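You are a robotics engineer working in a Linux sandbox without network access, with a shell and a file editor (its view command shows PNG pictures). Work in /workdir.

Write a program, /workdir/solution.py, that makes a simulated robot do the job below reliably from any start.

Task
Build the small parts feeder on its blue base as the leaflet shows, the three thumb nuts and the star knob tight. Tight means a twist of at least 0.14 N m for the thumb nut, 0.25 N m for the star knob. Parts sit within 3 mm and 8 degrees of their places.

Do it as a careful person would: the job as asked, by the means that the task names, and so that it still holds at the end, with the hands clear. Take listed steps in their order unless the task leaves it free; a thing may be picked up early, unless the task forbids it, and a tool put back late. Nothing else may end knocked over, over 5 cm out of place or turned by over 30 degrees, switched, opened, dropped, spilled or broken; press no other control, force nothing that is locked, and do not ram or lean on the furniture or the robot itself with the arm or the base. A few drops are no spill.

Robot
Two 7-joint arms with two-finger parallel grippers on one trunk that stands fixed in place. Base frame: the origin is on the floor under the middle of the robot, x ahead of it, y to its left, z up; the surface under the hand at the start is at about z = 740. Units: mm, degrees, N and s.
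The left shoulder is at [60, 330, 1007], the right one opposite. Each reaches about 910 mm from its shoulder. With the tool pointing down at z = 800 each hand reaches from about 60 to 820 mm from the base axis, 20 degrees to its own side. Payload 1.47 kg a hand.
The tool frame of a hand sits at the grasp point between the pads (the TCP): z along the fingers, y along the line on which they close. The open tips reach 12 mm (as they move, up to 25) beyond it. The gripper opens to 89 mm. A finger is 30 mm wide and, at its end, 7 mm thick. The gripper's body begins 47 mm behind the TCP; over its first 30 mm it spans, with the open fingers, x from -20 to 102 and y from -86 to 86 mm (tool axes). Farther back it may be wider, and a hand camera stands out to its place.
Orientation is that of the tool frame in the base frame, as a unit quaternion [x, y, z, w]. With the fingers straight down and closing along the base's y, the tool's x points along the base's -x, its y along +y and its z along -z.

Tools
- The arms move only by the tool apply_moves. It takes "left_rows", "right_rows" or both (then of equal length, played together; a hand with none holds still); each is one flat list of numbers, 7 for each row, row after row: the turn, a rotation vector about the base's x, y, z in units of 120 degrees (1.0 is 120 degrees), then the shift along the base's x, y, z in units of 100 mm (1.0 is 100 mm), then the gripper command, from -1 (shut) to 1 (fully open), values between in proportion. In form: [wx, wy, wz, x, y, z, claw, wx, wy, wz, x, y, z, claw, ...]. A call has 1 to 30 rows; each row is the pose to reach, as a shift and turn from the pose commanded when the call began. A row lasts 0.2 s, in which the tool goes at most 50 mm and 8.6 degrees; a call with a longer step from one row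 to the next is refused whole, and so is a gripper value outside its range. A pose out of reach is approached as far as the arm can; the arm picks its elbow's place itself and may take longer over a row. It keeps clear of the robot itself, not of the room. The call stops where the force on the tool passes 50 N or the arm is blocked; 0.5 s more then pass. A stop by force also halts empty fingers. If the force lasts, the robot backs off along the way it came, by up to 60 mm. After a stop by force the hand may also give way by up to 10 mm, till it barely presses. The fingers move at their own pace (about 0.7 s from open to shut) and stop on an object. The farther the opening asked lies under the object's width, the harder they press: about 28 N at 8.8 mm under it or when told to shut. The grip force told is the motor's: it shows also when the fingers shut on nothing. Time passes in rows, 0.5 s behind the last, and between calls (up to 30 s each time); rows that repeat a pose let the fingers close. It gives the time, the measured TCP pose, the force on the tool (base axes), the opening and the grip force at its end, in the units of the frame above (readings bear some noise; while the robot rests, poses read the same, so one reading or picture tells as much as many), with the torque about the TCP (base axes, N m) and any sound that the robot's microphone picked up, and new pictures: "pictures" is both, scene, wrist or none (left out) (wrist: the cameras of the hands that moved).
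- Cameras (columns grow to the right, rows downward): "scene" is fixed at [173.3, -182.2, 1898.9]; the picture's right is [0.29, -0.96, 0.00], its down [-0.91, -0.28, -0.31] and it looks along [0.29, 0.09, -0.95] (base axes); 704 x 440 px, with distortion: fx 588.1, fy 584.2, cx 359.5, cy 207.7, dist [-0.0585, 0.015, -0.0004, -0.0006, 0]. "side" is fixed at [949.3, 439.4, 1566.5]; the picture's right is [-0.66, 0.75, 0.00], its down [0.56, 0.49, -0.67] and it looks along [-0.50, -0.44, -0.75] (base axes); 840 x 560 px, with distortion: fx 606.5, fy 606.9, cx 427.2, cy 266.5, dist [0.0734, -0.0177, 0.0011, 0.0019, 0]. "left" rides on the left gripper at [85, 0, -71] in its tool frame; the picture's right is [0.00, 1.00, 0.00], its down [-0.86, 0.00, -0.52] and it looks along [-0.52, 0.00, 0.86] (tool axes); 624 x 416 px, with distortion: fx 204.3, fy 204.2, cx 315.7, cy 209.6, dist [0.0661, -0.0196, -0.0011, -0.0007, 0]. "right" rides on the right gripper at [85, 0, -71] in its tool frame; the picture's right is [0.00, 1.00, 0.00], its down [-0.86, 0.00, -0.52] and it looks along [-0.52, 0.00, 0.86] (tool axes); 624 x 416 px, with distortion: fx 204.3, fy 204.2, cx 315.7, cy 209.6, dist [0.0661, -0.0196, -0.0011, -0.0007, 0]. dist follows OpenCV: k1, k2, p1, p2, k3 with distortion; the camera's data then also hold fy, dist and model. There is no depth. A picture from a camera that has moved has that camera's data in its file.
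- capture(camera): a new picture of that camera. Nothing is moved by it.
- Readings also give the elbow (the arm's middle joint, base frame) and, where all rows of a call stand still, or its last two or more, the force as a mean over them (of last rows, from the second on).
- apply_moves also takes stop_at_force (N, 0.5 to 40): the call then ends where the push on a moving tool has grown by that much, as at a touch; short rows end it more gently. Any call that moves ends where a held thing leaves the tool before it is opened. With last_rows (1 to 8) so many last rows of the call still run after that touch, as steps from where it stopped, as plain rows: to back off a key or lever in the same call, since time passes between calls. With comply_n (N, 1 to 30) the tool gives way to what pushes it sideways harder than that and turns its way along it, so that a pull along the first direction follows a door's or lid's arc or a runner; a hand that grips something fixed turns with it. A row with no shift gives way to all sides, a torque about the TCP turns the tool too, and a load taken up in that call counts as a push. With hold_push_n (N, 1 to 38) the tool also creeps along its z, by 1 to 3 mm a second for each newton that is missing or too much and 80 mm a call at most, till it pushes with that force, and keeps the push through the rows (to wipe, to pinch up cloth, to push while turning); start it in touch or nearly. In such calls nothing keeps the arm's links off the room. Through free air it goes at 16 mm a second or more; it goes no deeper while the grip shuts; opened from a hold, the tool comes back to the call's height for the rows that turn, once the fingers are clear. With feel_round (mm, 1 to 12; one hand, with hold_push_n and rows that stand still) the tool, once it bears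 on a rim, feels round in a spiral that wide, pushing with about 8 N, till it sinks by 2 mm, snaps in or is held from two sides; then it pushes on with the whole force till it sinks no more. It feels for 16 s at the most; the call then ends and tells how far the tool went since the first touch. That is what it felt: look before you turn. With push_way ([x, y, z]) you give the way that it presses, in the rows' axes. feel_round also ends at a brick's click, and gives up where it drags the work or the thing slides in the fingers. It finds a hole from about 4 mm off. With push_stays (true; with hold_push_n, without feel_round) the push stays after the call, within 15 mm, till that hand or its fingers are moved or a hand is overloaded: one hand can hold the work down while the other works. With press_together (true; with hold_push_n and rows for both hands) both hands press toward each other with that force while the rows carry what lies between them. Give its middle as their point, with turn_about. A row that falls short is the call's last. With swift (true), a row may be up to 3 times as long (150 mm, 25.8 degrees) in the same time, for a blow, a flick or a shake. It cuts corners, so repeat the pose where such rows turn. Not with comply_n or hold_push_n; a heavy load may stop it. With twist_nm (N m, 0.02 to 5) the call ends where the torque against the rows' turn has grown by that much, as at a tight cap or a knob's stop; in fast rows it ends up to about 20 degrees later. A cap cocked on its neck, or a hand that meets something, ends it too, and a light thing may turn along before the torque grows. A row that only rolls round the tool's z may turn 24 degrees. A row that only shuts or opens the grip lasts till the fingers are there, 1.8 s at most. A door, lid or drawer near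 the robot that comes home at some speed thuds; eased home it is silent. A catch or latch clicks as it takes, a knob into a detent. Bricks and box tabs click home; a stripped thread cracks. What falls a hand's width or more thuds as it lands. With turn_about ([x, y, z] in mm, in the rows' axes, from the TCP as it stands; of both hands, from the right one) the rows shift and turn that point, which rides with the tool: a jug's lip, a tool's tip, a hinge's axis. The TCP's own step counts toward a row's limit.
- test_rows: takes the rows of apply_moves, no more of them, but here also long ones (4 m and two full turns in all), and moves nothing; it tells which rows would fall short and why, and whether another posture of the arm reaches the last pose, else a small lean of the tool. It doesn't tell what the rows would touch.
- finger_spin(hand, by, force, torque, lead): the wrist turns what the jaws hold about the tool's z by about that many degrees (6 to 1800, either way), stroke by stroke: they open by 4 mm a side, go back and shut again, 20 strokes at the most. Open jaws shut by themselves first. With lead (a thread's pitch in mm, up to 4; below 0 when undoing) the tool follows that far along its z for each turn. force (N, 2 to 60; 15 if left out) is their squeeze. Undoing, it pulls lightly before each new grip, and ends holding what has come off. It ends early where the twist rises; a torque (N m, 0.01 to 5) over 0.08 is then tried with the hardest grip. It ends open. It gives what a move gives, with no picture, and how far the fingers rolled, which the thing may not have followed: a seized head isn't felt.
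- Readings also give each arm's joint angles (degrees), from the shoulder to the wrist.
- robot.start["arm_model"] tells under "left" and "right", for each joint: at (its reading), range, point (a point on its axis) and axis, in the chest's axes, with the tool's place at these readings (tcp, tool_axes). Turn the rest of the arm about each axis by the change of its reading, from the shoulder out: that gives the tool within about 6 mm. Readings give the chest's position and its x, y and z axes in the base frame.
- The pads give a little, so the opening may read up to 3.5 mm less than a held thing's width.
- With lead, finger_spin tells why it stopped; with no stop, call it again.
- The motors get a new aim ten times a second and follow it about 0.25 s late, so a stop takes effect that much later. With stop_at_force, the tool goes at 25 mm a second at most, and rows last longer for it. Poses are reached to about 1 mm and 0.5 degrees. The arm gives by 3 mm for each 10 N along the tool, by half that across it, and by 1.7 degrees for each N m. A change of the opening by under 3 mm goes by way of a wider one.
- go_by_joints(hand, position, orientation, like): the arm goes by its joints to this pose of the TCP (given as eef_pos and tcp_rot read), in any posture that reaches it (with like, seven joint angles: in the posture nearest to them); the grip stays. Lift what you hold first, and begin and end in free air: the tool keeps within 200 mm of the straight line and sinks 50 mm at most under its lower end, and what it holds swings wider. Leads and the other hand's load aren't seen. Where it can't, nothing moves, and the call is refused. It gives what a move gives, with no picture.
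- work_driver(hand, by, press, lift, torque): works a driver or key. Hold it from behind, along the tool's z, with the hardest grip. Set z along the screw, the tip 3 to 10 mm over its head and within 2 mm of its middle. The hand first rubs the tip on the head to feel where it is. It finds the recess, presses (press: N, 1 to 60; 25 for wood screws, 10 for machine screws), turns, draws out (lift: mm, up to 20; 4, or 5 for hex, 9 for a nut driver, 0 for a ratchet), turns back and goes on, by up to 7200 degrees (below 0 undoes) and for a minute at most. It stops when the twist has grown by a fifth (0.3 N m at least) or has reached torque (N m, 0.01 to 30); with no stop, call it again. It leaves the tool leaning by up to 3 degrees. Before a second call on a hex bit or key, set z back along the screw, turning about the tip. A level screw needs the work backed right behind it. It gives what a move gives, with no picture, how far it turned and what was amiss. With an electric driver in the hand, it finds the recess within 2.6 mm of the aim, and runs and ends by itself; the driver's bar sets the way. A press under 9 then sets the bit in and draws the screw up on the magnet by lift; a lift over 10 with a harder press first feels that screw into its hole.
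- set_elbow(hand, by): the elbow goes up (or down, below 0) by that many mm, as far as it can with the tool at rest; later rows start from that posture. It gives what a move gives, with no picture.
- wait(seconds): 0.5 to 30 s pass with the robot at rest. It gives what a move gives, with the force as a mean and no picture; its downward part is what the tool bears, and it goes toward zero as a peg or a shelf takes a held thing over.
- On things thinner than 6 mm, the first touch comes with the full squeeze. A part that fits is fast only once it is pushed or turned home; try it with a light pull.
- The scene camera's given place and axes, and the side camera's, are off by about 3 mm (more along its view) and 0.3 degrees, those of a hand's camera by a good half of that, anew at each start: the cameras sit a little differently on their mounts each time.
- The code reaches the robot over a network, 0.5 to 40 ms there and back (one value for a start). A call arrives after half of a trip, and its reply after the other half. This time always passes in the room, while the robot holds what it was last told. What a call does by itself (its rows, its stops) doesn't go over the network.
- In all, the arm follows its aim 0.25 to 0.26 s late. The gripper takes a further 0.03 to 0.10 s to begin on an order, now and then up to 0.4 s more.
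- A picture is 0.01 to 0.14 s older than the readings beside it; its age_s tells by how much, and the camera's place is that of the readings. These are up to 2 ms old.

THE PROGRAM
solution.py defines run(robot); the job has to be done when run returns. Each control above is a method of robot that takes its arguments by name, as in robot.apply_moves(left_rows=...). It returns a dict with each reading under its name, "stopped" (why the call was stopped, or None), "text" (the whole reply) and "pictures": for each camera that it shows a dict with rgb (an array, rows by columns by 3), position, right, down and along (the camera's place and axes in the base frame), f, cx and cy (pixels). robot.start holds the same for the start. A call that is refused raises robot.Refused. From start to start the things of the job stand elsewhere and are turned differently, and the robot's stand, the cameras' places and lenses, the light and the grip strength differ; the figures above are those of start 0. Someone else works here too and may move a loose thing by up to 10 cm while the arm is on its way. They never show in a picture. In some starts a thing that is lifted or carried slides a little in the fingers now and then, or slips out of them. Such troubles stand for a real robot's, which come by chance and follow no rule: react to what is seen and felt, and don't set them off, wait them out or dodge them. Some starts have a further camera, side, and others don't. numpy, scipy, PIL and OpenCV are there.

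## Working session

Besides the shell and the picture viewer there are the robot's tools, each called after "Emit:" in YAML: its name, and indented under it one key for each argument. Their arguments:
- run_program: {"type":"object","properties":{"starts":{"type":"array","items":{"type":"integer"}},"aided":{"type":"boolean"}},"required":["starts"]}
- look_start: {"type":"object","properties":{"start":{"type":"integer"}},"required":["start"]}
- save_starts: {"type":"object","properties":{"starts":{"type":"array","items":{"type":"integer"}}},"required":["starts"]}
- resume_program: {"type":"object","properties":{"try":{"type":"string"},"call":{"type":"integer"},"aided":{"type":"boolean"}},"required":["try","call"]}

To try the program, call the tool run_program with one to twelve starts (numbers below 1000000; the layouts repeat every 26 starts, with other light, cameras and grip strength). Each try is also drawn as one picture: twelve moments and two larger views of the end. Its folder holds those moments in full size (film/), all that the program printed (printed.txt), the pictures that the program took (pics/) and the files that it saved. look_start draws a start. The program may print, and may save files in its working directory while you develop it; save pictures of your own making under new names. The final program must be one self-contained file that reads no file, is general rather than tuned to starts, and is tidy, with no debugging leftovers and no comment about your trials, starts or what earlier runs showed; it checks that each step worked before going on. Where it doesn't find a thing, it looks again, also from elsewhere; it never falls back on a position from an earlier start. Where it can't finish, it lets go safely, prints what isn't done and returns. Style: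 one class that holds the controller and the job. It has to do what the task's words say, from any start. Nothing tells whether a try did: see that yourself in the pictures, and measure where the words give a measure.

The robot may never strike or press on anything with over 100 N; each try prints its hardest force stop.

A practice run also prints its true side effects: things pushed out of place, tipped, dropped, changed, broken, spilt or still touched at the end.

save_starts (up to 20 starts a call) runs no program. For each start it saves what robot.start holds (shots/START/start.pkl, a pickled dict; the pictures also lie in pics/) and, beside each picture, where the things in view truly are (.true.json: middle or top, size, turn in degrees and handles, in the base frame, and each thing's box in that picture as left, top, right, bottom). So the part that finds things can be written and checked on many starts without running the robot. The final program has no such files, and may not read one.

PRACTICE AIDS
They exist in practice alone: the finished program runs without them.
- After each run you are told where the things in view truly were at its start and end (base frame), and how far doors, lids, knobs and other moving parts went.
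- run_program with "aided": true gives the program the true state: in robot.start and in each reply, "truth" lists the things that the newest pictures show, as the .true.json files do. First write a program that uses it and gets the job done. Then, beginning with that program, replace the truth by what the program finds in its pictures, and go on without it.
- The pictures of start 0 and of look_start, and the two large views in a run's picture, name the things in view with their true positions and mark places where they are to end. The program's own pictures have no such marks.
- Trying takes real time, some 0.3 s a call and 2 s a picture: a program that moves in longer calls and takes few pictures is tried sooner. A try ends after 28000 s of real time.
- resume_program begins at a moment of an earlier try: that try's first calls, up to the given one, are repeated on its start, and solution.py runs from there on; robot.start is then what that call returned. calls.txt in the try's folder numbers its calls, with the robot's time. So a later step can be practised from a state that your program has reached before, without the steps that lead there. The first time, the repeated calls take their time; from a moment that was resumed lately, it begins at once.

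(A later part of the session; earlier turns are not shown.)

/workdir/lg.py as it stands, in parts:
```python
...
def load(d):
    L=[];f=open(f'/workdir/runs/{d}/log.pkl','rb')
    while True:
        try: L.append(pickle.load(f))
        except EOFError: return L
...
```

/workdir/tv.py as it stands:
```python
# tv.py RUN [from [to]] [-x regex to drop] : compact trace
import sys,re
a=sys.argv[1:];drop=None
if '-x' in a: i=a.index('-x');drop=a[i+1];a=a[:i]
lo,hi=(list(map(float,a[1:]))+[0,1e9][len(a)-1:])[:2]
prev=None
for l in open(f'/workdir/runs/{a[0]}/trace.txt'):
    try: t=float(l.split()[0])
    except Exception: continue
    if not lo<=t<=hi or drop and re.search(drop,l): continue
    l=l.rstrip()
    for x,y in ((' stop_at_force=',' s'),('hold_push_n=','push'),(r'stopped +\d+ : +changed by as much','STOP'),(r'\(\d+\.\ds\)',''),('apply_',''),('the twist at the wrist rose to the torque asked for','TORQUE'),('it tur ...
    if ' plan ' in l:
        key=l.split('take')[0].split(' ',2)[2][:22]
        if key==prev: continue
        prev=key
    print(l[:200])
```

```bash
cd /workdir; python3 tv.py 014_start8 -x "spot|twist_nm=0.1 " | cut -c1-170 | head -90
```

```text
61 #44 calibrate 8 views base[492.6 -73.0 740.0 y-89.5 t0.1] scene[1.08 0.48 -2.59 -0.14 0.32 -0.03] right[-0.1 1.79 1.76 -0.09 0.09 0.17] left[-0.49 0.67 -2 -0.15 0.05 -
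127 #81 inspect nut left 3v q1.83[340.4 -25.2 748.0 y-40.0 t0.0] truth d[0.4 -0.2 0.4] y-73.0 t0 
127 #81 plan spring FIT right c2.9 w22 take[686.1 -82.7 819.3 y92.4 t179.8] o36 leave[546.6 -79.5 843.3 y90.5 t179.9] o36 goal[546.6 -72.5 764.0 y-89.5 t0.1] 
141 #88 inspect spring right 2v q1.33[685.7 -75.6 740.1 y-87.7 t0.2] truth d[-0.2 -0.1 0.5] y-88.0 t0 
155 #100 pick spring True o21.8 g28.1 F[0.0 -0.1 -2.7] held d[0 0.3 -0.7] t0/0 
157 #103 sight [-0.7 -0.2 0 0.2 0.9 -0.1] o21.8 held d[-0.4 0.3 -0.6] t1/0 
161 #107 sight [0.1 0.1 -0.1 0 0.3 0 ] o21.8 held d[-0.3 0.4 -0.5] t0/1 
162 #109 s3 [546.1 -78.6 847.1] F [1.8 1.8 -3.0] o 21.8 STOP held d[0.1 0.1 -0.6] t0/0
164 #110 push4 [546.4 -79.0 843.1] F [-0.6 1.4 1.7] o 21.8 held d[0.4 -0.4 -0.6] t0/0
170 #111 push10 [546.4 -79.0 843.0] F [-0.8 -0.3 8.4] o 21.8 held d[0.4 -0.4 0.3] t0/0
172 #112 insert True at[-0.1 -0.2 0 0.4 -0.3 0.1] held d[0.3 -0.4 -0.6] t0/0 
182 #121 seated spring True q1.24 off[-0.1 -0.2 -0.3 0.1 0.1 0.3] truth d[0.2 0 0.4] y-90.0 t0 ==== 
188 #127 inspect spring right 2v q1.10[351.0 -121.0 748.1 y-69.3 t0.2] truth d[-0.9 -0.4 0.5] y-70.0 t0 
205 #139 pick spring True o22.0 g27.4 F[0.2 0.1 -1.0] held d[-0.4 0.2 -0.2] t0/1 
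209 #142 sight [-0.3 0 0 0.4 -0.3 0 ] o22.0 held d[0 0.1 0.4] t0/1 
212 #146 sight [-0.1 0 0 0 0.3 0 ] o22.0 held d[-0.4 -0.6 -0.2] t0/0 
213 #148 s3 [471.3 -23.4 851.1] F [-0.3 0.4 -1.0] o 22.0 STOP held d[0 -0.7 -0.3] t0/0
214 #149 push4 [471.3 -23.4 842.8] F [-1.8 0.1 2.3] o 22.0 held d[-0.1 -0.7 -0.6] t0/0
221 #150 push10 [471.1 -23.3 842.7] F [-3.3 0.2 8.9] o 22.0 held d[-0.2 -0.6 0.3] t0/0
223 #151 insert True at[0.6 -0.6 0 0.1 -0.2 -0.2] held d[-0.2 -0.5 -0.7] t0/0 
234 #160 seated spring True q1.27 off[-0.2 0 -0.2 0.3 0.1 -0.8] truth d[-0.5 0.1 0.3] y30.0 t0 ==== 
240 #166 inspect spring right 2v q1.00[278.6 -132.8 740.0 y88.6 t0.2] truth d[-0.3 -0.3 0.4] y90.0 t0 
258 #178 pick spring True o22.0 g27.8 F[-0.3 0.2 -1.1] held d[-0.2 0.1 -0.7] t0/0 
261 #181 sight [-0.5 0 0 0.1 0.2 0 ] o22.0 held d[-0.8 0.3 0.1] t0/0 
265 #185 sight [0.1 0 -0.1 0 0.1 0 ] o22.0 held d[-0.4 0.5 -0.3] t0/0 
266 #187 s3 [460.4 -116.9 843.9] F [-0.6 -0.1 -1.2] o 22.0 STOP held d[-0.5 0.3 -0.3] t0/0
268 #188 push10 [460.7 -116.7 843.8] F [-1.8 0.1 8.3] o 22.0 held d[-0.1 0.4 0.6] t0/0
270 #189 insert True at[0.2 -0.2 0.1 0 -0.2 -0.2] held d[-0.1 0.4 0.6] t0/0 
280 #198 seated spring True q1.15 off[0.6 -0.5 -0.2 0.1 0.2 0.1] truth d[-0.1 0.3 0.5] y150.0 t0 ==== 
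292 #208 seated spring True q0.99 off[-0.5 -0.5 0.6 0.1 0.1 0.5] truth d[-0.4 -0.2 0.3] y30.0 t0 ==== 
292 #208 seated spring True q1.10 off[-0.2 0.3 0.2 0 0.1 0.7] truth d[0.5 0 0.4] y-90.0 t0 ==== 
292 #208 seated spring True q0.98 off[0.5 -0.4 -0.1 0.1 0.2 0.6] truth d[-0.2 0.4 0.5] y150.0 t0 ==== 
292 #208 plan plate FIT right c2.3 w41.5 take[352.1 278.5 777.1 y-152.3 t179.9] o56 leave[492.7 -72.6 871.0 y-180.0 t179.9] o56 goal[492.7 -72.6 834.0 y30.0 t0.1] 
301 #214 inspect plate right 2v q2.38[352.3 278.6 740.1 y57.7 t0.1] truth d[0.3 -0.4 0.3] y177.0 t0 
313 #223 pick plate True o42.1 g27.5 F[0.0 0.6 -5.3] held d[0.3 -0.2 1 ] t0/0 
318 #226 sight [0.2 0 0.5 -0.1 0 -0.1] o42.1 held d[0.8 -0.1 0.3] t0/0 
321 #230 sight [0 0 0 0 0 0] o42.1 held d[0.6 0.7 -0.1] t0/0 
322 #232 s3 [492.7 -72.7 871.6] F [0.1 -0.5 -2.7] o 42.1 STOP held d[0 0.8 -0.4] t0/0
326 #233 push10 [492.9 -72.6 871.6] F [-0.8 -0.2 5.8] o 42.1 held d[0.2 -0.1 0.6] t0/0
328 #234 insert True at[0.6 0.5 0.4 0.1 0.1 -0.1] held d[0.3 -0.1 0.6] t0/0 
337 #243 seated plate True q1.38 off[0.3 0.3 -0.2 -0.1 0 0 ] truth d[-0.3 0.5 0.3] y150.0 t0 ==== 
337 #243 plan nut FIT right c4.5 w19 take[340.4 -25.2 780.8 y20.0 t180.0] o33 leave[546.7 -79.7 873.8 y-0.0 t179.9] o33 goal[546.7 -79.7 841.1 y-60.0 t0.1] 
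348 #252 inspect nut right 3v q1.77[340.2 -25.1 748.0 y-174.7 t0.0] truth d[0.2 -0.1 0.4] y-73.0 t0 
362 #261 pick nut True o19.4 g27.3 F[-0.3 0.0 -1.4] held d[0.2 0.4 0.6] t0/1 
367 #266 sight [-0.2 0 0 0 0.2 0 ] o19.4 held d[-0.5 0.1 0.1] t0/1 
370 #270 sight [0 0 0 0 -0.1 0 ] o19.4 held d[-0.1 -0.4 -0.1] t0/1 
371 #272 s3 [546.9 -79.5 884.2] F [-0.3 0.2 -0.3] o 19.4 STOP held d[-0.4 -0.6 0.5] t0/0
373 #273 push4 [547.4 -79.0 880.2] F [-2.2 -0.4 3.7] o 19.4 held d[0.1 -0.1 0.5] t0/0
379 #273 insert True at[0.5 0.7 6 0.1 -0.1 0.2] held d[0.1 -0.1 0.5] t0/0 
379 #273 free_roll (-60 70) 
379 #274 push4 [547.4 -80.2 878.4] F [-1.4 -2.4 4.2] o 19.4 held d[0.3 -0.9 -1.3] t0/0
465 #310 twist_nm=0.196 [547.6 -79.7 873.8] F [1.2 1.8 0.0] o 19.4 T0.15 g27.9 j36.8 [547.0 -80.0 848.0] y-128.0 base[([489.0 -73.0] -90.0)]
475 #312 twist_nm=0.18200000000000002 [547.3 -79.4 873.7] F [-0.5 0.8 -0.4] o 19.2 T-0.1 g27.8 j-16.0 [547.0 -80.0 848.0] y-128.0 base[([489.0 -73.0] -90.0)] stopped 5 : 
478 #312 tighten True 
505 #336 inspect nut right 3v q-0.02LOST[545.8 -79.9 840.4 y150.0 t0.0] truth d[21.7 -1 -11.2] y-128.0 t4 
505 #336 audit nut 
519 #345 inspect nut right 3v q1.89[634.1 -107.1 740.0 y158.5 t0.0] truth d[-0.9 -0.1 0.4] y-168.0 t0 
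519 #345 seated nut False q1.89 off[87 -27.1 -101.1 0.1 0 0 ] truth d[-0.9 -0.1 0.4] y-168.0 t0 
519 #345 plan nut FIT right c2.4 w19 take[634.1 -107.1 771.3 y-51.5 t180.0] o33 leave[547.1 -79.9 872.3 y-30.0 t179.9] o33 goal[547.1 -79.9 841.1 y180.0 t0.1] 
535 #355 inspect nut right 3v q1.20[634.4 -106.8 740.0 y33.8 t0.0] truth d[-0.6 0.2 0.4] y-168.0 t0 
550 #365 pick nut True o19.4 g27.5 F[-0.8 0.2 -0.3] held d[-0.4 0.6 -0.9] t0/1 
552 #368 sight [-0.5 0.1 0 0 0.2 0 ] o19.4 held d[-0.4 0.1 -0.9] t0/1 
553 #370 s4 [548.3 -81.1 891.8] F [-1.1 -0.5 -0.1] o 19.4 STOP held d[-0.5 0.2 -1 ] t0/1
556 #372 sight [0.1 0 0 0 0.2 0 ] o19.4 held d[-0.6 0.5 -0.8] t0/1 
557 #374 s3 [548.4 -80.1 892.1] F [-0.2 0.0 0.4] o 19.4 STOP held d[-0.3 0.3 -0.7] t0/1
558 #375 push4 [548.0 -80.2 891.9] F [0.7 0.0 3.8] o 19.4 held d[-0.9 0.1 0.1] t0/0
566 #378 sight [-0.1 0 0 0 -0.1 0 ] o19.4 held d[-0.8 0.1 0.1] t0/1 
567 #380 s3 [548.3 -79.8 892.0] F [-0.5 -0.4 1.3] o 19.4 STOP held d[-0.6 0.6 -0.8] t0/0
568 #381 push4 [548.3 -79.8 892.1] F [0.0 -0.5 4.2] o 19.4 held d[-0.6 0.8 -0.7] t0/1
576 #384 sight [0 0 0 0 0 0] o19.4 held d[-1 0.3 -0.9] t0/1 
577 #386 s3 [548.3 -79.9 891.9] F [-0.2 -0.6 0.9] o 19.4 STOP held d[-0.6 0.6 -0.9] t0/1
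578 #387 push4 [548.1 -80.8 892.0] F [-0.4 -0.2 2.1] o 19.4 held d[-0.7 0.7 -0.8] t0/1
586 #390 sight [0 0 0 0 0 0] o19.4 held d[-0.5 0 -0.9] t0/1 
587 #392 s3 [548.2 -80.6 892.1] F [0.2 -0.5 1.5] o 19.4 STOP held d[-0.7 0.9 -0.7] t0/1
588 #393 push4 [546.8 -80.1 892.2] F [-0.5 -0.4 4.6] o 19.4 held d[-1 0.2 -0.6] t0/0
596 #396 sight [0 0 0 0 0 0] o19.4 held d[-0.2 0.4 -0.9] t0/0 
597 #398 s3 [548.4 -80.3 892.2] F [-0.8 1.0 2.0] o 19.4 STOP held d[-0.5 0 -0.6] t0/0
599 #399 push4 [548.6 -80.9 892.4] F [-0.6 1.0 3.6] o 19.4 held d[-0.3 0.5 -0.4] t0/1
607 #402 sight [0 0 0 0 0 0] o19.4 held d[-1 0.6 -0.5] t0/0 
608 #404 s3 [548.7 -81.0 892.4] F [-0.5 0.4 0.9] o 19.4 STOP held d[-0.2 0.4 -0.4] t0/0
609 #405 push4 [547.8 -79.9 892.5] F [-1.5 1.4 5.3] o 19.4 held d[-1 0.5 -0.3] t0/0
616 #406 insert False at[0.4 0.1 20.2 -0.1 0 0.1] held d[-0.5 0.2 -0.4] t0/0 
619 #410 sight [0.1 0 0 0 0.2 0 ] o19.4 held d[-0.4 1 0 ] t0/0 
628 #417 set_down True 
642 #427 inspect nut right 3v q1.23[634.4 -106.0 740.0 y33.5 t0.0] truth d[-0.6 0 0.4] y-168.0 t0 
659 #440 pick nut True o19.4 g27.8 F[0.2 -0.4 0.2] held d[-0.5 1.1 -0.4] t0/0 
661 #443 sight [0.4 0 0 0 0 0 ] o19.4 held d[-0.6 0.5 -0.8] t0/0 
664 #447 sight [0 0 0 0 0 0] o19.4 held d[-1.2 -0.3 -0.5] t0/0 
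665 #449 s3 [547.5 -80.7 885.0] F [1.4 -1.2 -0.3] o 19.4 STOP held d[-0.5 0.3 0.1] t0/0
666 #450 push4 [547.9 -80.3 884.8] F [0.7 -2.0 3.7] o 19.4 held d[-1.1 -0.2 -0.1] t0/0
```

```bash
cd /workdir && python3 tv.py 014_start25 -x "spot|twist_nm=0.1 " | cut -c1-170 | sed -n 1,100p
```

```text
66 #44 calibrate 8 views base[553.3 -88.2 740.0 y-94.9 t0.2] scene[-0.69 0.34 -1.4 -0.1 -0.25 0 ] right[-0.42 1.47 0.4 -0.01 -0.03 0.08] left[-0.67 -1.09 1.17 0.16 0.12 -
134 #81 inspect nut left 3v q1.59[496.3 78.3 740.0 y-177.3 t0.0] truth d[0.3 0.2 0.4] y-22.0 t0 
134 #81 plan spring FIT left c3.0 w22 take[685.4 22.9 819.4 y81.7 t179.7] o36 leave[606.4 -99.7 843.3 y-94.9 t179.8] o36 goal[607.1 -92.7 764.0 y-94.9 t0.2] 
144 #87 inspect spring left 2v q1.00[684.0 16.2 740.0 y82.3 t0.0] truth d[0.1 -0.3 0.4] y81.0 t0 
155 #96 pick spring True o22.0 g27.8 F[0.0 0.0 -2.0] held d[-0.6 -0.5 0.1] t0/0 
160 #99 sight [0.3 0 0 0.1 0.2 0 ] o22.0 held d[0.1 0.5 0.3] t0/0 
163 #103 sight [0.1 0 0 0 0 0 ] o22.0 held d[0.5 0.5 -0.3] t0/0 
164 #105 s3 [606.0 -99.4 853.1] F [-0.5 0.7 -0.5] o 22.0 STOP held d[-0.5 0.4 -0.1] t0/0
166 #106 push4 [606.1 -99.1 843.9] F [2.1 2.5 1.9] o 22.0 held d[-0.3 0.7 -0.3] t0/0
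173 #107 push10 [606.2 -99.0 843.8] F [-0.6 3.6 8.2] o 22.0 held d[-0.1 0.9 -0.4] t0/0
175 #108 insert True at[0 0.1 0.2 0.1 -0.1 0 ] held d[0 0.9 -0.4] t0/0 
184 #117 seated spring True q1.16 off[0 0 0.3 0 0.1 -0.5] truth d[0 -0.3 0.4] y-95.0 t0 ==== 
191 #123 inspect spring left 2v q1.16[331.9 -94.0 740.1 y-37.6 t0.2] truth d[0.3 -0.3 0.5] y-39.0 t0 
204 #134 pick spring True o22.0 g27.7 F[0.0 1.1 -1.4] held d[-0.1 0.1 -0.3] t0/0 
206 #137 sight [-0.6 0.1 0 0.1 0.1 0 ] o22.0 held d[-0.8 -0.6 -0.5] t0/0 
209 #141 sight [0 0 0 0.1 0 0 ] o22.0 held d[-0.3 -0.1 -0.4] t0/0 
211 #143 s3 [537.7 -36.0 843.7] F [0.0 0.9 0.5] o 22.0 STOP held d[0 -0.3 -0.3] t0/0
213 #144 push10 [537.6 -36.1 843.7] F [-2.1 3.0 9.5] o 22.0 held d[-0.1 -0.3 0.7] t0/0
215 #145 insert True at[0.4 -0.2 0.4 0.2 -0.3 -0.2] held d[-0.1 -0.3 0.6] t0/0 
224 #154 seated spring True q1.00 off[0.1 -0.2 0.3 0.1 -0.1 0.6] truth d[0.1 0.3 0.2] y25.0 t0 ==== 
224 #154 plan spring FIT right c3.7 w22 take[336.3 55.3 819.3 y154.7 t179.9] o36 leave[516.2 -127.7 843.3 y-35.1 t179.8] o36 goal[522.2 -132.0 764.1 y144.9 t0.2] 
236 #162 inspect spring right 2v q0.76[329.3 58.4 740.0 y-24.0 t0.0] truth d[-0.2 0.2 0.4] y-24.0 t0 
251 #173 pick spring True o22.0 g28.2 F[-0.8 -0.2 -0.8] held d[-0.3 -0.3 0.3] t0/0 
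255 #176 sight [-0.4 0.1 0 -0.2 0.4 0.1] o22.0 held d[-0.4 0.3 0.2] t1/0 
259 #180 sight [0.1 0 0 0.1 -0.1 0 ] o22.0 held d[-0.8 0.5 -0.1] t0/0 
260 #182 s3 [516.4 -128.4 843.6] F [0.7 1.2 0.3] o 22.0 STOP held d[-0.4 -0.1 -0.3] t0/0
262 #183 push10 [516.7 -128.1 843.5] F [-2.5 -1.3 8.2] o 22.0 held d[-0.1 0.2 0.6] t0/0
264 #184 insert True at[0.4 -0.2 0.2 0 -0.3 0 ] held d[-0.2 0.2 0.6] t0/0 
274 #193 seated spring True q1.26 off[0.5 0 -0.4 0.2 0.1 0.3] truth d[0.3 -0.2 0.5] y145.0 t0 ==== 
286 #204 seated spring True q1.05 off[-0.1 -0.3 0.3 0 0 -0.1] truth d[-0.3 -0.4 0.5] y-95.0 t0 ==== 
286 #204 seated spring True q0.68 off[0.3 0 0.3 0.2 0.1 0 ] truth d[-0.1 0.2 0.2] y25.0 t0 ==== 
286 #204 seated spring True q0.99 off[0.1 0 0.3 0.2 0.1 0.2] truth d[-0.2 0 0.5] y145.0 t0 ==== 
286 #204 plan plate FIT right c2.3 w41.5 take[423.9 244.0 777.0 y74.3 t180.0] o56 leave[553.0 -87.8 870.9 y55.1 t179.8] o56 goal[553.0 -87.9 834.0 y25.1 t0.2] 
296 #211 inspect plate right 2v q2.17[423.7 244.0 740.1 y164.3 t0.1] truth d[-0.4 0 0.4] y164.0 t0 
313 #223 pick plate True o41.7 g27.9 F[0.2 -0.1 -3.8] held d[-0.3 0.5 0.4] t0/0 
316 #226 sight [0.9 0.1 0 0.1 -0.2 0.1] o41.7 held d[0.1 -0.5 0 ] t0/0 
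319 #230 sight [0.1 0 -0.1 0 0 0 ] o41.7 held d[0 0.1 -0.3] t0/0 
320 #232 s3 [553.3 -87.3 871.4] F [0.3 0.5 -3.1] o 41.7 STOP held d[0.1 -0.6 0.4] t0/0
323 #233 push10 [553.7 -87.1 871.4] F [-2.5 -2.0 5.8] o 41.7 held d[-0.5 -0.4 0.4] t0/0
325 #234 insert True at[0.5 0.5 0.2 0.3 -0.1 0 ] held d[-0.6 -0.5 0.4] t0/0 
336 #243 seated plate True q1.60 off[0.2 0.7 -0.2 0.1 0 -0.2] truth d[-0.6 -0.4 0.2] y145.0 t0 ==== 
336 #243 plan nut FIT right c2.4 w19 take[496.3 78.3 771.3 y62.7 t180.0] o33 leave[606.5 -99.4 872.4 y24.9 t179.8] o33 goal[606.5 -99.4 841.1 y144.9 t0.2] 
348 #253 inspect nut right 3v q1.79[496.2 78.1 740.0 y-177.3 t0.0] truth d[0.2 0.1 0.4] y-22.0 t0 
363 #263 pick nut True o19.3 g28.4 F[1.0 0.0 -0.9] held d[-0.1 0.2 -0.5] t0/0 
366 #267 sight [-0.3 0.1 0 0 0.5 0 ] o19.3 held d[-0.6 -0.1 0 ] t1/1 
369 #271 sight [0 0 0 0 -0.1 0 ] o19.3 held d[-0.8 0.3 0.3] t0/0 
370 #273 s3 [606.6 -99.2 881.9] F [0.8 -0.4 -1.1] o 19.3 STOP held d[-0.6 -0.4 -0.4] t0/1
371 #274 push4 [606.7 -99.6 877.7] F [-1.4 -0.1 3.8] o 19.3 held d[-0.5 -0.7 0.4] t0/0
378 #274 insert True at[0 -0.2 5.9 0.2 0 -0.1] held d[-0.5 -0.7 0.4] t0/0 
378 #274 free_roll (-20 100) 
378 #275 push4 [606.8 -99.4 877.0] F [-1.4 -0.7 4.2] o 19.3 held d[-0.3 -0.1 -0.3] t0/0
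470 #315 twist_nm=0.196 [607.5 -100.1 871.3] F [1.8 0.2 2.7] o 19.4 T0.01 g27.5 j44.4 [606.0 -100.0 848.0] y-77.0 base[([550.0 -88.0] -95.0)]
479 #317 twist_nm=0.18200000000000002 [607.2 -100.5 871.4] F [-1.3 2.3 0.6] o 19.3 T0.08 g28.2 j45.1 [607.0 -100.0 848.0] y-79.0 base[([550.0 -88.0] -95.0)]
488 #319 twist_nm=0.168 [605.9 -100.1 870.7] F [-0.9 1.3 0.4] o 19.3 T-0.05 g28.2 j16.4 [607.0 -100.0 848.0] y-79.0 base[([550.0 -88.0] -95.0)] stopped 13 : the torque gr
493 #319 tighten True 
522 #343 inspect nut right 3v q-0.17LOST[607.4 -100.1 840.9 y144.9 t0.0] truth d[25.4 10.8 -10.7] y-81.0 t3 
522 #343 audit nut 
537 #352 inspect nut right 3v q1.13[581.6 -110.9 870.6 y178.1 t179.9] truth d[-0.4 0.2 4.2] y-81.0 t3 
537 #352 seated nut False q1.13 off[-25.2 -11.6 29.5 -179.7 6.1 -0.3] truth d[-0.4 0.2 4.2] y-81.0 t3 
537 #352 plan nut REST right c30.0 w19 take[591.3 -129.0 867.1 y118.6 t105.0] o27 leave[359.3 -505.9 770.6 y-60.0 t165.0] o33 goal[361.1 -508.9 750.0 y30.0 t90.0] 
550 #362 inspect nut right 3v q0.77[581.4 -110.9 870.7 y157.9 t179.9] truth d[-1.5 -2.9 4.3] y-81.0 t3 
565 #370 s8 [601.8 -136.4 872.0] F [-0.8 1.3 3.2] o 27.0 STOP
569 #373 pick nut False o27.0 g0.0 F[-0.1 -0.4 0.1] 
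588 #384 inspect nut right 3v q1.11[583.2 -106.8 851.9 y-170.5 t0.1] truth d[-0.8 0.1 0.3] y-80.0 t3 
588 #384 plan nut REST right c7.8 w19 take[587.0 -111.4 880.2 y129.5 t179.9] o33 leave[371.1 -492.9 768.8 y-90.0 t180.0] o33 goal[371.1 -498.9 740.5 y-30.0 t0.0] 
607 #397 pick nut True o19.7 g28.3 F[-0.3 0.1 -6.4] held d[-0.1 -0.2 0.6] t0/12 
613 #400 sight [0.9 0 0 0 -0.2 0 ] o19.7 held d[-0.4 -0.7 0.6] t0/13 
613 #401 [371.3 -493.6 849.5] F [0.7 0.5 -3.5] o 19.7 stopped 3 : passed its limit at 50 N (the readings are from after the stop) stops so far: 1 the hardest at 50 N held
614 #402 s4 [369.7 -493.5 849.5] F [0.3 0.1 -6.0] o 19.7 STOP stops so far: 1 the hardest at 50 N held d[0.6 -1.8 1.9] t0/17
615 #403 go_by_ [394.5 -501.8 853.1] F [-2.0 -0.4 8.7] o 0.1 stopped : passed its limit at 59 N (the readings are from after the stop) stops so far: 2 the hardest at 59 N
616 #403 lose nut[395.5 -509.7 741.2 y-29.8 t2.3] 
632 #415 inspect nut right 3v q-0.65LOST[395.5 -509.7 741.2 y-29.8 t2.3] truth d[2.3 3.5 -69.4] y56.0 t31 
632 #415 audit nut 
680 #452 inspect nut right 3v q1.52[354.6 -189.2 748.0 y-67.1 t0.0] truth d[-0.4 -0.2 0.4] y-74.0 t0 
680 #452 plan nut FIT right c3.0 w19 take[354.6 -189.2 779.3 y-7.1 t180.0] o33 leave[606.8 -99.2 872.4 y24.9 t179.8] o33 goal[606.8 -99.3 841.1 y-35.1 t0.2] 
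692 #461 inspect nut right 3v q1.57[354.5 -189.0 748.0 y-67.1 t0.0] truth d[-0.4 0.1 0.4] y-74.0 t0 
707 #472 pick nut True o19.2 g27.8 F[-0.2 -0.3 0.1] held d[0.3 0 -0.3] t0/0 
712 #476 sight [-0.2 0 0 0 0.4 0 ] o19.2 held d[-0.1 -0.7 -0.1] t0/0 
714 #480 sight [0 0 0 0 0 0] o19.2 held d[-0.1 -0.7 0.4] t0/0 
718 #482 insert True at[-0.3 -0.1 -1.2 0.2 -0.3 0 ] held d[-0.5 -0.4 0.2] t0/0 
718 #482 free_roll (-20 100) 
718 #483 push4 [605.5 -100.6 834.0] F [-0.3 0.3 -0.2] o 19.2 stops so far: 2 the hardest at 59 N held d[-0.4 0.3 -0.2] t0/1
728 #487 tighten False 
758 #510 inspect nut right 3v q-0.84LOST[607.3 -99.7 841.2 y-35.1 t0.0] truth d[0.4 -15.7 72.6] y139.0 t140 
758 #510 audit nut 
777 #519 inspect nut right 3v q-0.91LOST[527.5 -130.0 848.6 y135.2 t90.0] truth d[-84.7 -51.3 72.6] y139.0 t140 
822 #556 inspect nut right 3v q1.50[472.9 -217.8 748.0 y-161.4 t0.0] truth d[-0.1 0.2 0.4] y35.0 t0 
822 #556 seated nut False q1.50 off[-134.6 -118.3 -93.1 0.1 0.1 0 ] truth d[-0.1 0.2 0.4] y35.0 t0 
822 #556 plan nut FIT right c2.8 w19 take[472.9 -217.8 779.3 y18.6 t180.0] o33 leave[607.4 -99.3 872.4 y25.0 t179.8] o33 goal[607.4 -99.4 841.1 y-155.0 t0.2] 
834 #565 inspect nut right 3v q1.43[473.0 -217.5 748.0 y11.4 t0.0] truth d[0 0.5 0.4] y35.0 t0 
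850 #576 pick nut True o19.4 g28.2 F[-0.4 0.2 -0.6] held d[0.6 0.3 -0.5] t0/0 
854 #580 sight [-0.4 0 0 0 0.4 0 ] o19.4 held d[0 -0.2 0 ] t1/0 
857 #584 sight [0 0 0 0 0 0] o19.4 held d[0.1 -0.3 0 ] t0/0 
861 #586 insert True at[-0.3 1 -1 0.2 0 0 ] held d[-0.9 -0.4 0.4] t0/0 
861 #586 free_roll (-30 100) 
861 #587 push4 [607.8 -98.7 830.6] F [-0.6 0.1 0.0] o 19.4 stops so far: 2 the hardest at 59 N held d[-0.6 0.5 -0.6] t0/0
872 #591 tighten False 
897 #612 inspect nut right 3v q-0.42LOST[607.5 -97.8 838.3 y25.0 t0.0] truth d[1.5 5.2 67.7] y-48.0 t3 
897 #612 audit nut 
922 #623 inspect nut right 3v q0.76[609.1 -75.6 773.4 y94.7 t43.0] truth d[2.4 2.4 2.9] y140.0 t136 
```

```bash
cd /workdir && cat > z1.py <<'EOF'
import sys
from lg import *
L=load(sys.argv[1]);a,b=map(int,sys.argv[2:4]);names=sys.argv[4:] or ['plate']
for i in range(a,b):
    e=L[i];r=e['r'];k=e['k']
    if e['n']=='capture': print(i,'capture');continue
    h=k.get('hand') or ('left' if 'left_rows' in k else 'right')
    rows=np.reshape(k[h+'_rows'],(-1,7)) if e['n']=='apply_moves' else None
    tr=[(x['centre'],x['yaw'],x['tilt']) for x in r.get('truth') or [] if any(x['name'].endswith(n) for n in names)]
    print(i,e['n'][:5],r['t'],'' if rows is None else f"{len(rows)}r {(rows[-1]*[120,120,120,100,100,100,1]).round(2)}",{a:v for a,v in k.items() if a in('twist_nm','stop_at_force','hold_push_n')},r[h+'_eef_pos'],'o',r[h+'_opening'],'g',r[h+'_grip_force'],'F',r[h+'_wrist_force'],'j',r[h+'_joint angles'][6],str(r['stopped'] or '')[:60],tr)
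EOF
python3 z1.py 014_start8 308 319; python3 z1.py 014_start25 316 326;  python3 z1.py 014_start8 311 313 | head -0; python3 - <<'EOF'
from lg import *
L=load('014_start8');print(L[311]['r']['text']);print(L[312]['r']['text'])
EOF
```

```text
308 apply 465.7 7r [ 0.18 -0.05 99.38  0.48 -0.14 -0.2  -0.39] {} [547.7, -78.5, 874.0] o 27.1 g 0.1 F [0.1, 0.7, -0.9] j -30.3  [([493.0, -73.0, 871.0], 151.0, 0)]
309 apply 473.3 20r [ -0.   -0.  -70.    0.    0.   -0.6  -1. ] {'twist_nm': 0.196} [547.6, -79.7, 873.8] o 19.4 g 27.9 F [1.2, 1.8, 0.0] j 36.8  [([493.0, -72.0, 871.0], 150.0, 0)]
310 apply 475.2 6r [ 0.    0.   70.    0.07  0.11  0.6  -0.39] {} [547.7, -79.7, 874.1] o 27.8 g 0.0 F [0.8, -0.4, 0.6] j -30.2  [([493.0, -72.0, 871.0], 150.0, 0)]
311 apply 478.1 20r [ -0.   -0.  -70.    0.    0.   -0.6  -1. ] {'twist_nm': 0.18200000000000002} [547.3, -79.4, 873.7] o 19.2 g 27.8 F [-0.5, 0.8, -0.4] j -16.0 stopped in row 5 (right hand): the torque grew by the amount [([494.0, -73.0, 871.0], 151.0, 0)]
312 apply 479.1 1r [ 0.    0.    0.    0.    0.    0.   -0.26] {} [547.3, -79.4, 873.7] o 33.2 g 0.1 F [0.4, 0.0, 0.9] j -16.0  [([494.0, -73.0, 871.0], 151.0, 0)]
313 apply 480.2 3r [ 0.    0.    0.   -0.03 -0.01 18.   -0.26] {} [547.0, -80.0, 892.1] o 33.2 g 0.0 F [0.7, 0.5, -0.3] j -16.2  [([494.0, -73.0, 871.0], 151.0, 0)]
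314 apply 481.2 2r [ 0.    0.    0.    0.    0.   30.   -0.26] {} [547.4, -79.0, 922.1] o 33.2 g 0.0 F [0.5, -0.4, -0.1] j -16.5  [([494.0, -73.0, 871.0], 151.0, 0)]
315 go_by 483.2  {} [474.6, -87.9, 943.4] o 32.7 g 0.0 F [5.1, 1.7, 0.3] j 3.4  [([462.0, -75.0, 885.0], 146.0, 23)]
316 go_by 484.1  {} [478.1, -86.4, 899.5] o 34.8 g 0.3 F [7.9, 1.7, 7.6] j 2.8  [([460.0, -78.0, 882.0], 146.0, 19)]
317 apply 486.3 1r [0. 0. 0. 0. 0. 0. 1.] {} [478.8, -87.8, 901.0] o 89.1 g 0.0 F [0.0, -0.8, 0.1] j 2.9  [([470.0, -73.0, 879.0], 151.0, 4)]
318 capture
316 apply 486.5 20r [ -0.   -0.  -70.    0.    0.   -0.6  -1. ] {'twist_nm': 0.18200000000000002} [607.2, -100.5, 871.4] o 19.3 g 28.2 F [-1.3, 2.3, 0.6] j 45.1  [([554.0, -88.0, 872.0], 145.0, 0)]
317 apply 488.4 6r [ 0.    0.   70.   -0.08  0.14  0.6  -0.39] {} [606.7, -100.8, 870.6] o 27.3 g 0.0 F [-1.0, -0.2, 0.1] j -21.1  [([554.0, -87.0, 871.0], 145.0, 0)]
318 apply 493.8 20r [ -0.   -0.  -70.    0.    0.   -0.6  -1. ] {'twist_nm': 0.168} [605.9, -100.1, 870.7] o 19.3 g 28.2 F [-0.9, 1.3, 0.4] j 16.4 stopped in row 13 (right hand): the torque grew by the amoun [([554.0, -88.0, 872.0], 146.0, 0)]
319 apply 494.8 1r [ 0.    0.    0.    0.    0.    0.   -0.26] {} [606.0, -100.2, 870.7] o 33.2 g 0.1 F [-0.5, -0.6, 0.0] j 16.4  [([554.0, -88.0, 871.0], 146.0, 0)]
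320 apply 495.9 3r [ 0.    0.    0.    0.11 -0.03 18.   -0.26] {} [607.2, -100.3, 889.3] o 33.2 g 0.1 F [-0.2, 0.9, -0.5] j 16.4  [([554.0, -88.0, 871.0], 146.0, 0)]
321 apply 497.6 2r [ 0.    0.    0.    0.    0.   30.   -0.26] {} [607.2, -100.7, 921.1] o 33.2 g 0.2 F [-0.7, 0.3, -0.2] j 16.5  [([554.0, -88.0, 871.0], 146.0, 0)]
322 go_by 499.5  {} [605.4, -100.3, 939.2] o 33.2 g 0.0 F [-0.8, 0.2, -0.1] j 17.9  [([554.0, -88.0, 871.0], 146.0, 0)]
323 go_by 500.7  {} [536.7, -94.7, 903.0] o 35.2 g 3.5 F [7.9, 9.5, 10.3] j 4.0  [([516.0, -94.0, 880.0], 151.0, 11)]
324 apply 502.9 1r [0. 0. 0. 0. 0. 0. 1.] {} [537.9, -95.0, 904.1] o 88.6 g 0.0 F [1.1, -0.2, -0.5] j 3.9  [([529.0, -97.0, 879.0], 144.0, 3)]
325 capture
t: 478.1
left_eef_pos: [250.0, 520.1, 1050.1]
left_tcp_rot: [0.923, 0.384, -0.001, 0.0]
left_wrist_force: [0.0, 0.0, -0.8]
left_ft_torque: [0.0, -0.02, -0.03]
left_opening: 88.7
left_grip_force: 0.1
left_joint angles: [-44.4, -41.8, -0.4, 138.6, -0.3, 83.3, 0.5]
left_elbow: [-51.2, 221.3, 1260.5]
right_eef_pos: [547.3, -79.4, 873.7]
right_tcp_rot: [0.921, 0.389, 0.001, 0.0]
right_wrist_force: [-0.5, 0.8, -0.4]
right_ft_torque: [-0.02, -0.02, -0.1]
right_opening: 19.2
right_grip_force: 27.8
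right_joint angles: [19.4, 20.5, 8.7, 106.5, -3.8, 53.2, -16.0]
right_elbow: [199.7, -274.7, 1262.4]
right joints allow a turn about the tool's z of: [200.0, -190.0]
chest position: [0.1, 0.1, 1007.2]
chest axes: [[1.0, 0.0, 0.0], [0.0, 1.0, 0.0], [0.0, 0.0, 1.0]]
stopped in row 5 (right hand): the torque grew by the amount asked; the commanded pose is now the measured one
t: 479.1
left_eef_pos: [250.0, 520.0, 1050.1]
left_tcp_rot: [0.923, 0.384, -0.001, 0.0]
left_wrist_force: [0.0, 0.3, -0.4]
left_mean force: [0.31, 0.12, 0.12]
left_ft_torque: [0.01, -0.05, 0.02]
left_opening: 88.7
left_grip_force: 0.0
left_joint angles: [-44.4, -41.8, -0.4, 138.6, -0.3, 83.3, 0.5]
left_elbow: [-51.2, 221.3, 1260.5]
right_eef_pos: [547.3, -79.4, 873.7]
right_tcp_rot: [0.921, 0.389, 0.001, 0.0]
right_wrist_force: [0.4, 0.0, 0.9]
right_mean force: [-0.14, 0.08, -0.44]
right_ft_torque: [0.0, 0.01, -0.01]
right_opening: 33.2
right_grip_force: 0.1
right_joint angles: [19.4, 20.5, 8.7, 106.5, -3.8, 53.2, -16.0]
right_elbow: [199.7, -274.7, 1262.4]
right joints allow a turn about the tool's z of: [200.0, -190.0]
chest position: [0.1, 0.1, 1007.2]
chest axes: [[1.0, 0.0, 0.0], [0.0, 1.0, 0.0], [0.0, 0.0, 1.0]]Exception ignored on flushing sys.stdout:
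BrokenPipeError: [Errno 32] Broken pipe
```

```bash
cd /workdir && cat src/b_arm.py
```

```text
# ---------------------------------------------------------------- the arms

TABLE = 740
FLOOR = TABLE + 92
HANDS = ("left", "right")
SIDE = {"left": -1, "right": 1}
OTHER = {"left": "right", "right": "left"}
SHOULDER = {hand: np.array([60, -330 * side, 1007]) for hand, side in SIDE.items()}
TRUNK = np.array([(0, y, 1007, 110) for y in (-130, 0, 130)] + [(0, 0, z, 80) for z in range(700, 1400, 70)]
                 + [(*SHOULDER[hand][:2], z, 60) for hand in HANDS for z in range(760, 1000, 40)])
LIMITS = np.array([(-175, 175), (-116, 118), (-175, 175), (-3, 181), (-175, 175), (-95, 178), (-175, 175)])
UPPER_ARM, FOREARM, WRIST = np.array([(52.5, 0, 293), (-77.5, 0, 342.5), (-76, 0, 246.8)])
HAND_CAMERA = pose(85.1, 0, -70.5, pitch=-31.14) @ pose(yaw=90)
OPEN = 89
PAD = 16
BACK_OFF = 18
PARK = {hand: pose(250, -520 * side, 1050, yaw=180 - 45 * side) @ DOWN for hand, side in SIDE.items()}


def tip_depth(opening):
    """How far the fingertips reach beyond the TCP."""
    return np.sqrt(55 ** 2 - (opening / 2 - 8.7) ** 2) - 29.7


@functools.lru_cache
def gripper(opening):
    """The boxes of the hand in its tool frame: pairs for the fingers, then the body, the wrist and the camera."""
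    tip, half = tip_depth(opening), opening / 2
    parts = [(PAD, (half, half + 7), (tip - 42, tip)), (8, (half, half + 12), (tip - 42, tip - 16)),
             (14, (half, half + 33), (tip - 68, tip - 42)), (22, (0, 58 + 0.31 * opening), (-90, -47))]
    return ([box(x, side * np.array(y), z, "black") for x, y, z in parts for side in (-1, 1)]
            + [box(28, 55, (-110, -75), "white"), box(38, 53, (-160, -110), "white"),
               box(44, 44, (-290, -160), "white"), box((68, 104), 22, (-105, -57), "black"),
               box((30, 88), 15, (-138, -92), "black")])


HAND_CORNERS = np.vstack([line for s in gripper(45)[4:] for line in outline(s)])


def finger_room(opening, points):
    """The least distance of the hand from points in its tool frame, up to 10 mm."""
    x, y, z = np.abs(points[:, 0]), np.abs(points[:, 1]), points[:, 2]
    points = points[(y < opening / 2 + 20) & (x < 26) & (z < 35) | (y < 95) & (x < 114) & (z < -10) & ((x < 32) | (z < -47))]
    centres, halves = (np.array(part)[..., None] for part in zip(*((s.place[:3, 3], s.size) for s in gripper(opening))))
    over = np.abs(points.T - centres) - halves
    return (np.sqrt((np.maximum(over, 0) ** 2).sum(1)) + np.minimum(over.max(1), 0)).min(initial=10)


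def lowest_corner(tool):
    """The height of the hand's lowest point behind the fingers."""
    return (HAND_CORNERS @ tool[2, :3]).min() + tool[2, 3]


def lowest_tip(tool, width):
    """The height of the fingers' lowest point as they close on a width."""
    return tool[2, 3] + tool[2, 2] * tip_depth(width) - PAD * abs(tool[2, 0]) - (width / 2 + 12) * abs(tool[2, 1])


def skeleton(hand, joints):
    """The bends of the arm from the shoulder to the flange, and the pose of the tool."""
    q = np.asarray(joints) * ([SIDE[hand], 1] * 4)[:7]
    upper = turn(2, q[0]) @ turn(1, q[1]) @ turn(2, q[2])
    fore = upper @ turn(1, q[3])
    last = fore @ turn(2, q[4]) @ turn(1, q[5])
    links = [SHOULDER[hand], upper @ UPPER_ARM, fore @ FOREARM, last @ (WRIST * (1, 0, 0)), last @ (0, 0, 97)]
    bends = np.cumsum(links, 0)
    return bends, frame(last @ turn(2, q[6] + 180), bends[2] + last @ WRIST)


def postures(hand, tool):
    """Joint angles that give a tool pose: up to four for each angle of the last joint."""
    def angle(y, x):
        return np.degrees(np.arctan2(y, x))

    side = SIDE[hand]
    roll = np.tile(np.arange(-171.0, 172, 3), 2)
    branch = np.repeat([1, -1], len(roll) // 2)
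    last = tool[:3, :3] @ turn(2, -180 - side * roll)
    reach = tool[:3, 3] - last @ WRIST - SHOULDER[hand]
    way, axis = unit(reach), last[:, :, 1]
    along = (axis * way).sum(1)
    across = axis - way * along[:, None]
    upper, fore = norm(UPPER_ARM), norm(FOREARM)
    with np.errstate(invalid="ignore", divide="ignore"):
        bend = 22.91 + np.degrees(np.arccos((norm(reach) ** 2 - upper ** 2 - fore ** 2) / (2 * upper * fore)))
        span = UPPER_ARM + turn(1, bend) @ FOREARM
        slope = angle(span[:, 0], span[:, 2])
        cosine = -along / norm(across) / np.tan(np.radians(bend - slope))
        plane = unit(across) * cosine[:, None] + np.cross(way, unit(across)) * (branch * np.sqrt(1 - cosine ** 2))[:, None]
    a = np.stack([plane, np.cross(way, plane), way], 2) @ turn(1, -slope)
    b = (a @ turn(1, bend)).transpose(0, 2, 1) @ last
    q = np.c_[side * angle(a[:, 1, 2], a[:, 0, 2]), angle(norm(a[:, :2, 2]), a[:, 2, 2]),
              side * angle(a[:, 2, 1], -a[:, 2, 0]), bend, side * angle(-b[:, 0, 1], b[:, 1, 1]),
              angle(-b[:, 2, 0], b[:, 2, 2]), roll]
    q = np.vstack([q, wrap(q * (1, -1, 1, 1, 1, 1, 1) + (180, 0, 180, 0, 0, 0, 0))])
    return q[((q > LIMITS[:, 0] + 3) & (q < LIMITS[:, 1] - 3)).all(1)]


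def strain(joints):
    """How awkward postures are: elbow off the top, joints near their stops, a stretched arm or wrist."""
    q = np.asarray(joints).T
    room = np.minimum(joints - LIMITS[:, 0], LIMITS[:, 1] - joints)
    return ((q[2] / 50) ** 2 + (q[4] / 120) ** 2 + (np.maximum(25 - room, 0) ** 2).sum(-1) / 100
            + (np.maximum(25 - np.abs(q[5]), 0) / 12) ** 2 + (np.maximum(55 - q[3], 0) / 12) ** 2
            + (np.maximum(np.abs(q[0]) - 80, 0) / 15) ** 2 + (np.maximum(np.abs(q[4]) - 95, 0) / 15) ** 2)


def posture(hand, tool):
    """The most comfortable joint angles for a tool pose, or None if it is out of reach."""
    found = postures(hand, tool)
    if len(found) == 0 or strain(found).min() > 8:
        return None
    return found[strain(found).argmin()]


def arm_balls(bends):
    """Rows of centre and radius that cover the links of an arm."""
    return np.array([(*centre, radius) for a, b, radius in zip(bends, bends[1:], (90, 80, 58, 50))
                     for centre in np.linspace(a, b, int(norm(b - a) / 50) + 2)])


def hand_balls(opening):
    """Rows of centre and radius that cover the hand, in its tool frame."""
    tip, half = tip_depth(opening), opening / 2
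    pairs = [(-8, half + 4, tip - 9, 13), (8, half + 4, tip - 9, 13), (0, half + 6, tip - 30, 20),
             (0, half + 17, tip - 55, 25), (0, half / 2 + 35, -70, 32), (0, 22, -80, 38), (0, 18, -130, 48)]
    return np.array([(x, side * y, z, r) for x, y, z, r in pairs for side in (-1, 1)]
                    + [(86, 0, -80, 33), (58, 0, -115, 30)])


def least_gap(balls, others):
    return (norm(balls[:, None, :3] - others[:, :3]) - balls[:, 3:] - others[:, 3]).min()


def between(a, b, share):
    """The pose a share of the way from a to b, along a straight line and the shortest turn."""
    step = difference(b, a) * share
    return frame(twist(step)[:3, :3] @ a[:3, :3], a[:3, 3] + step[:3])
```

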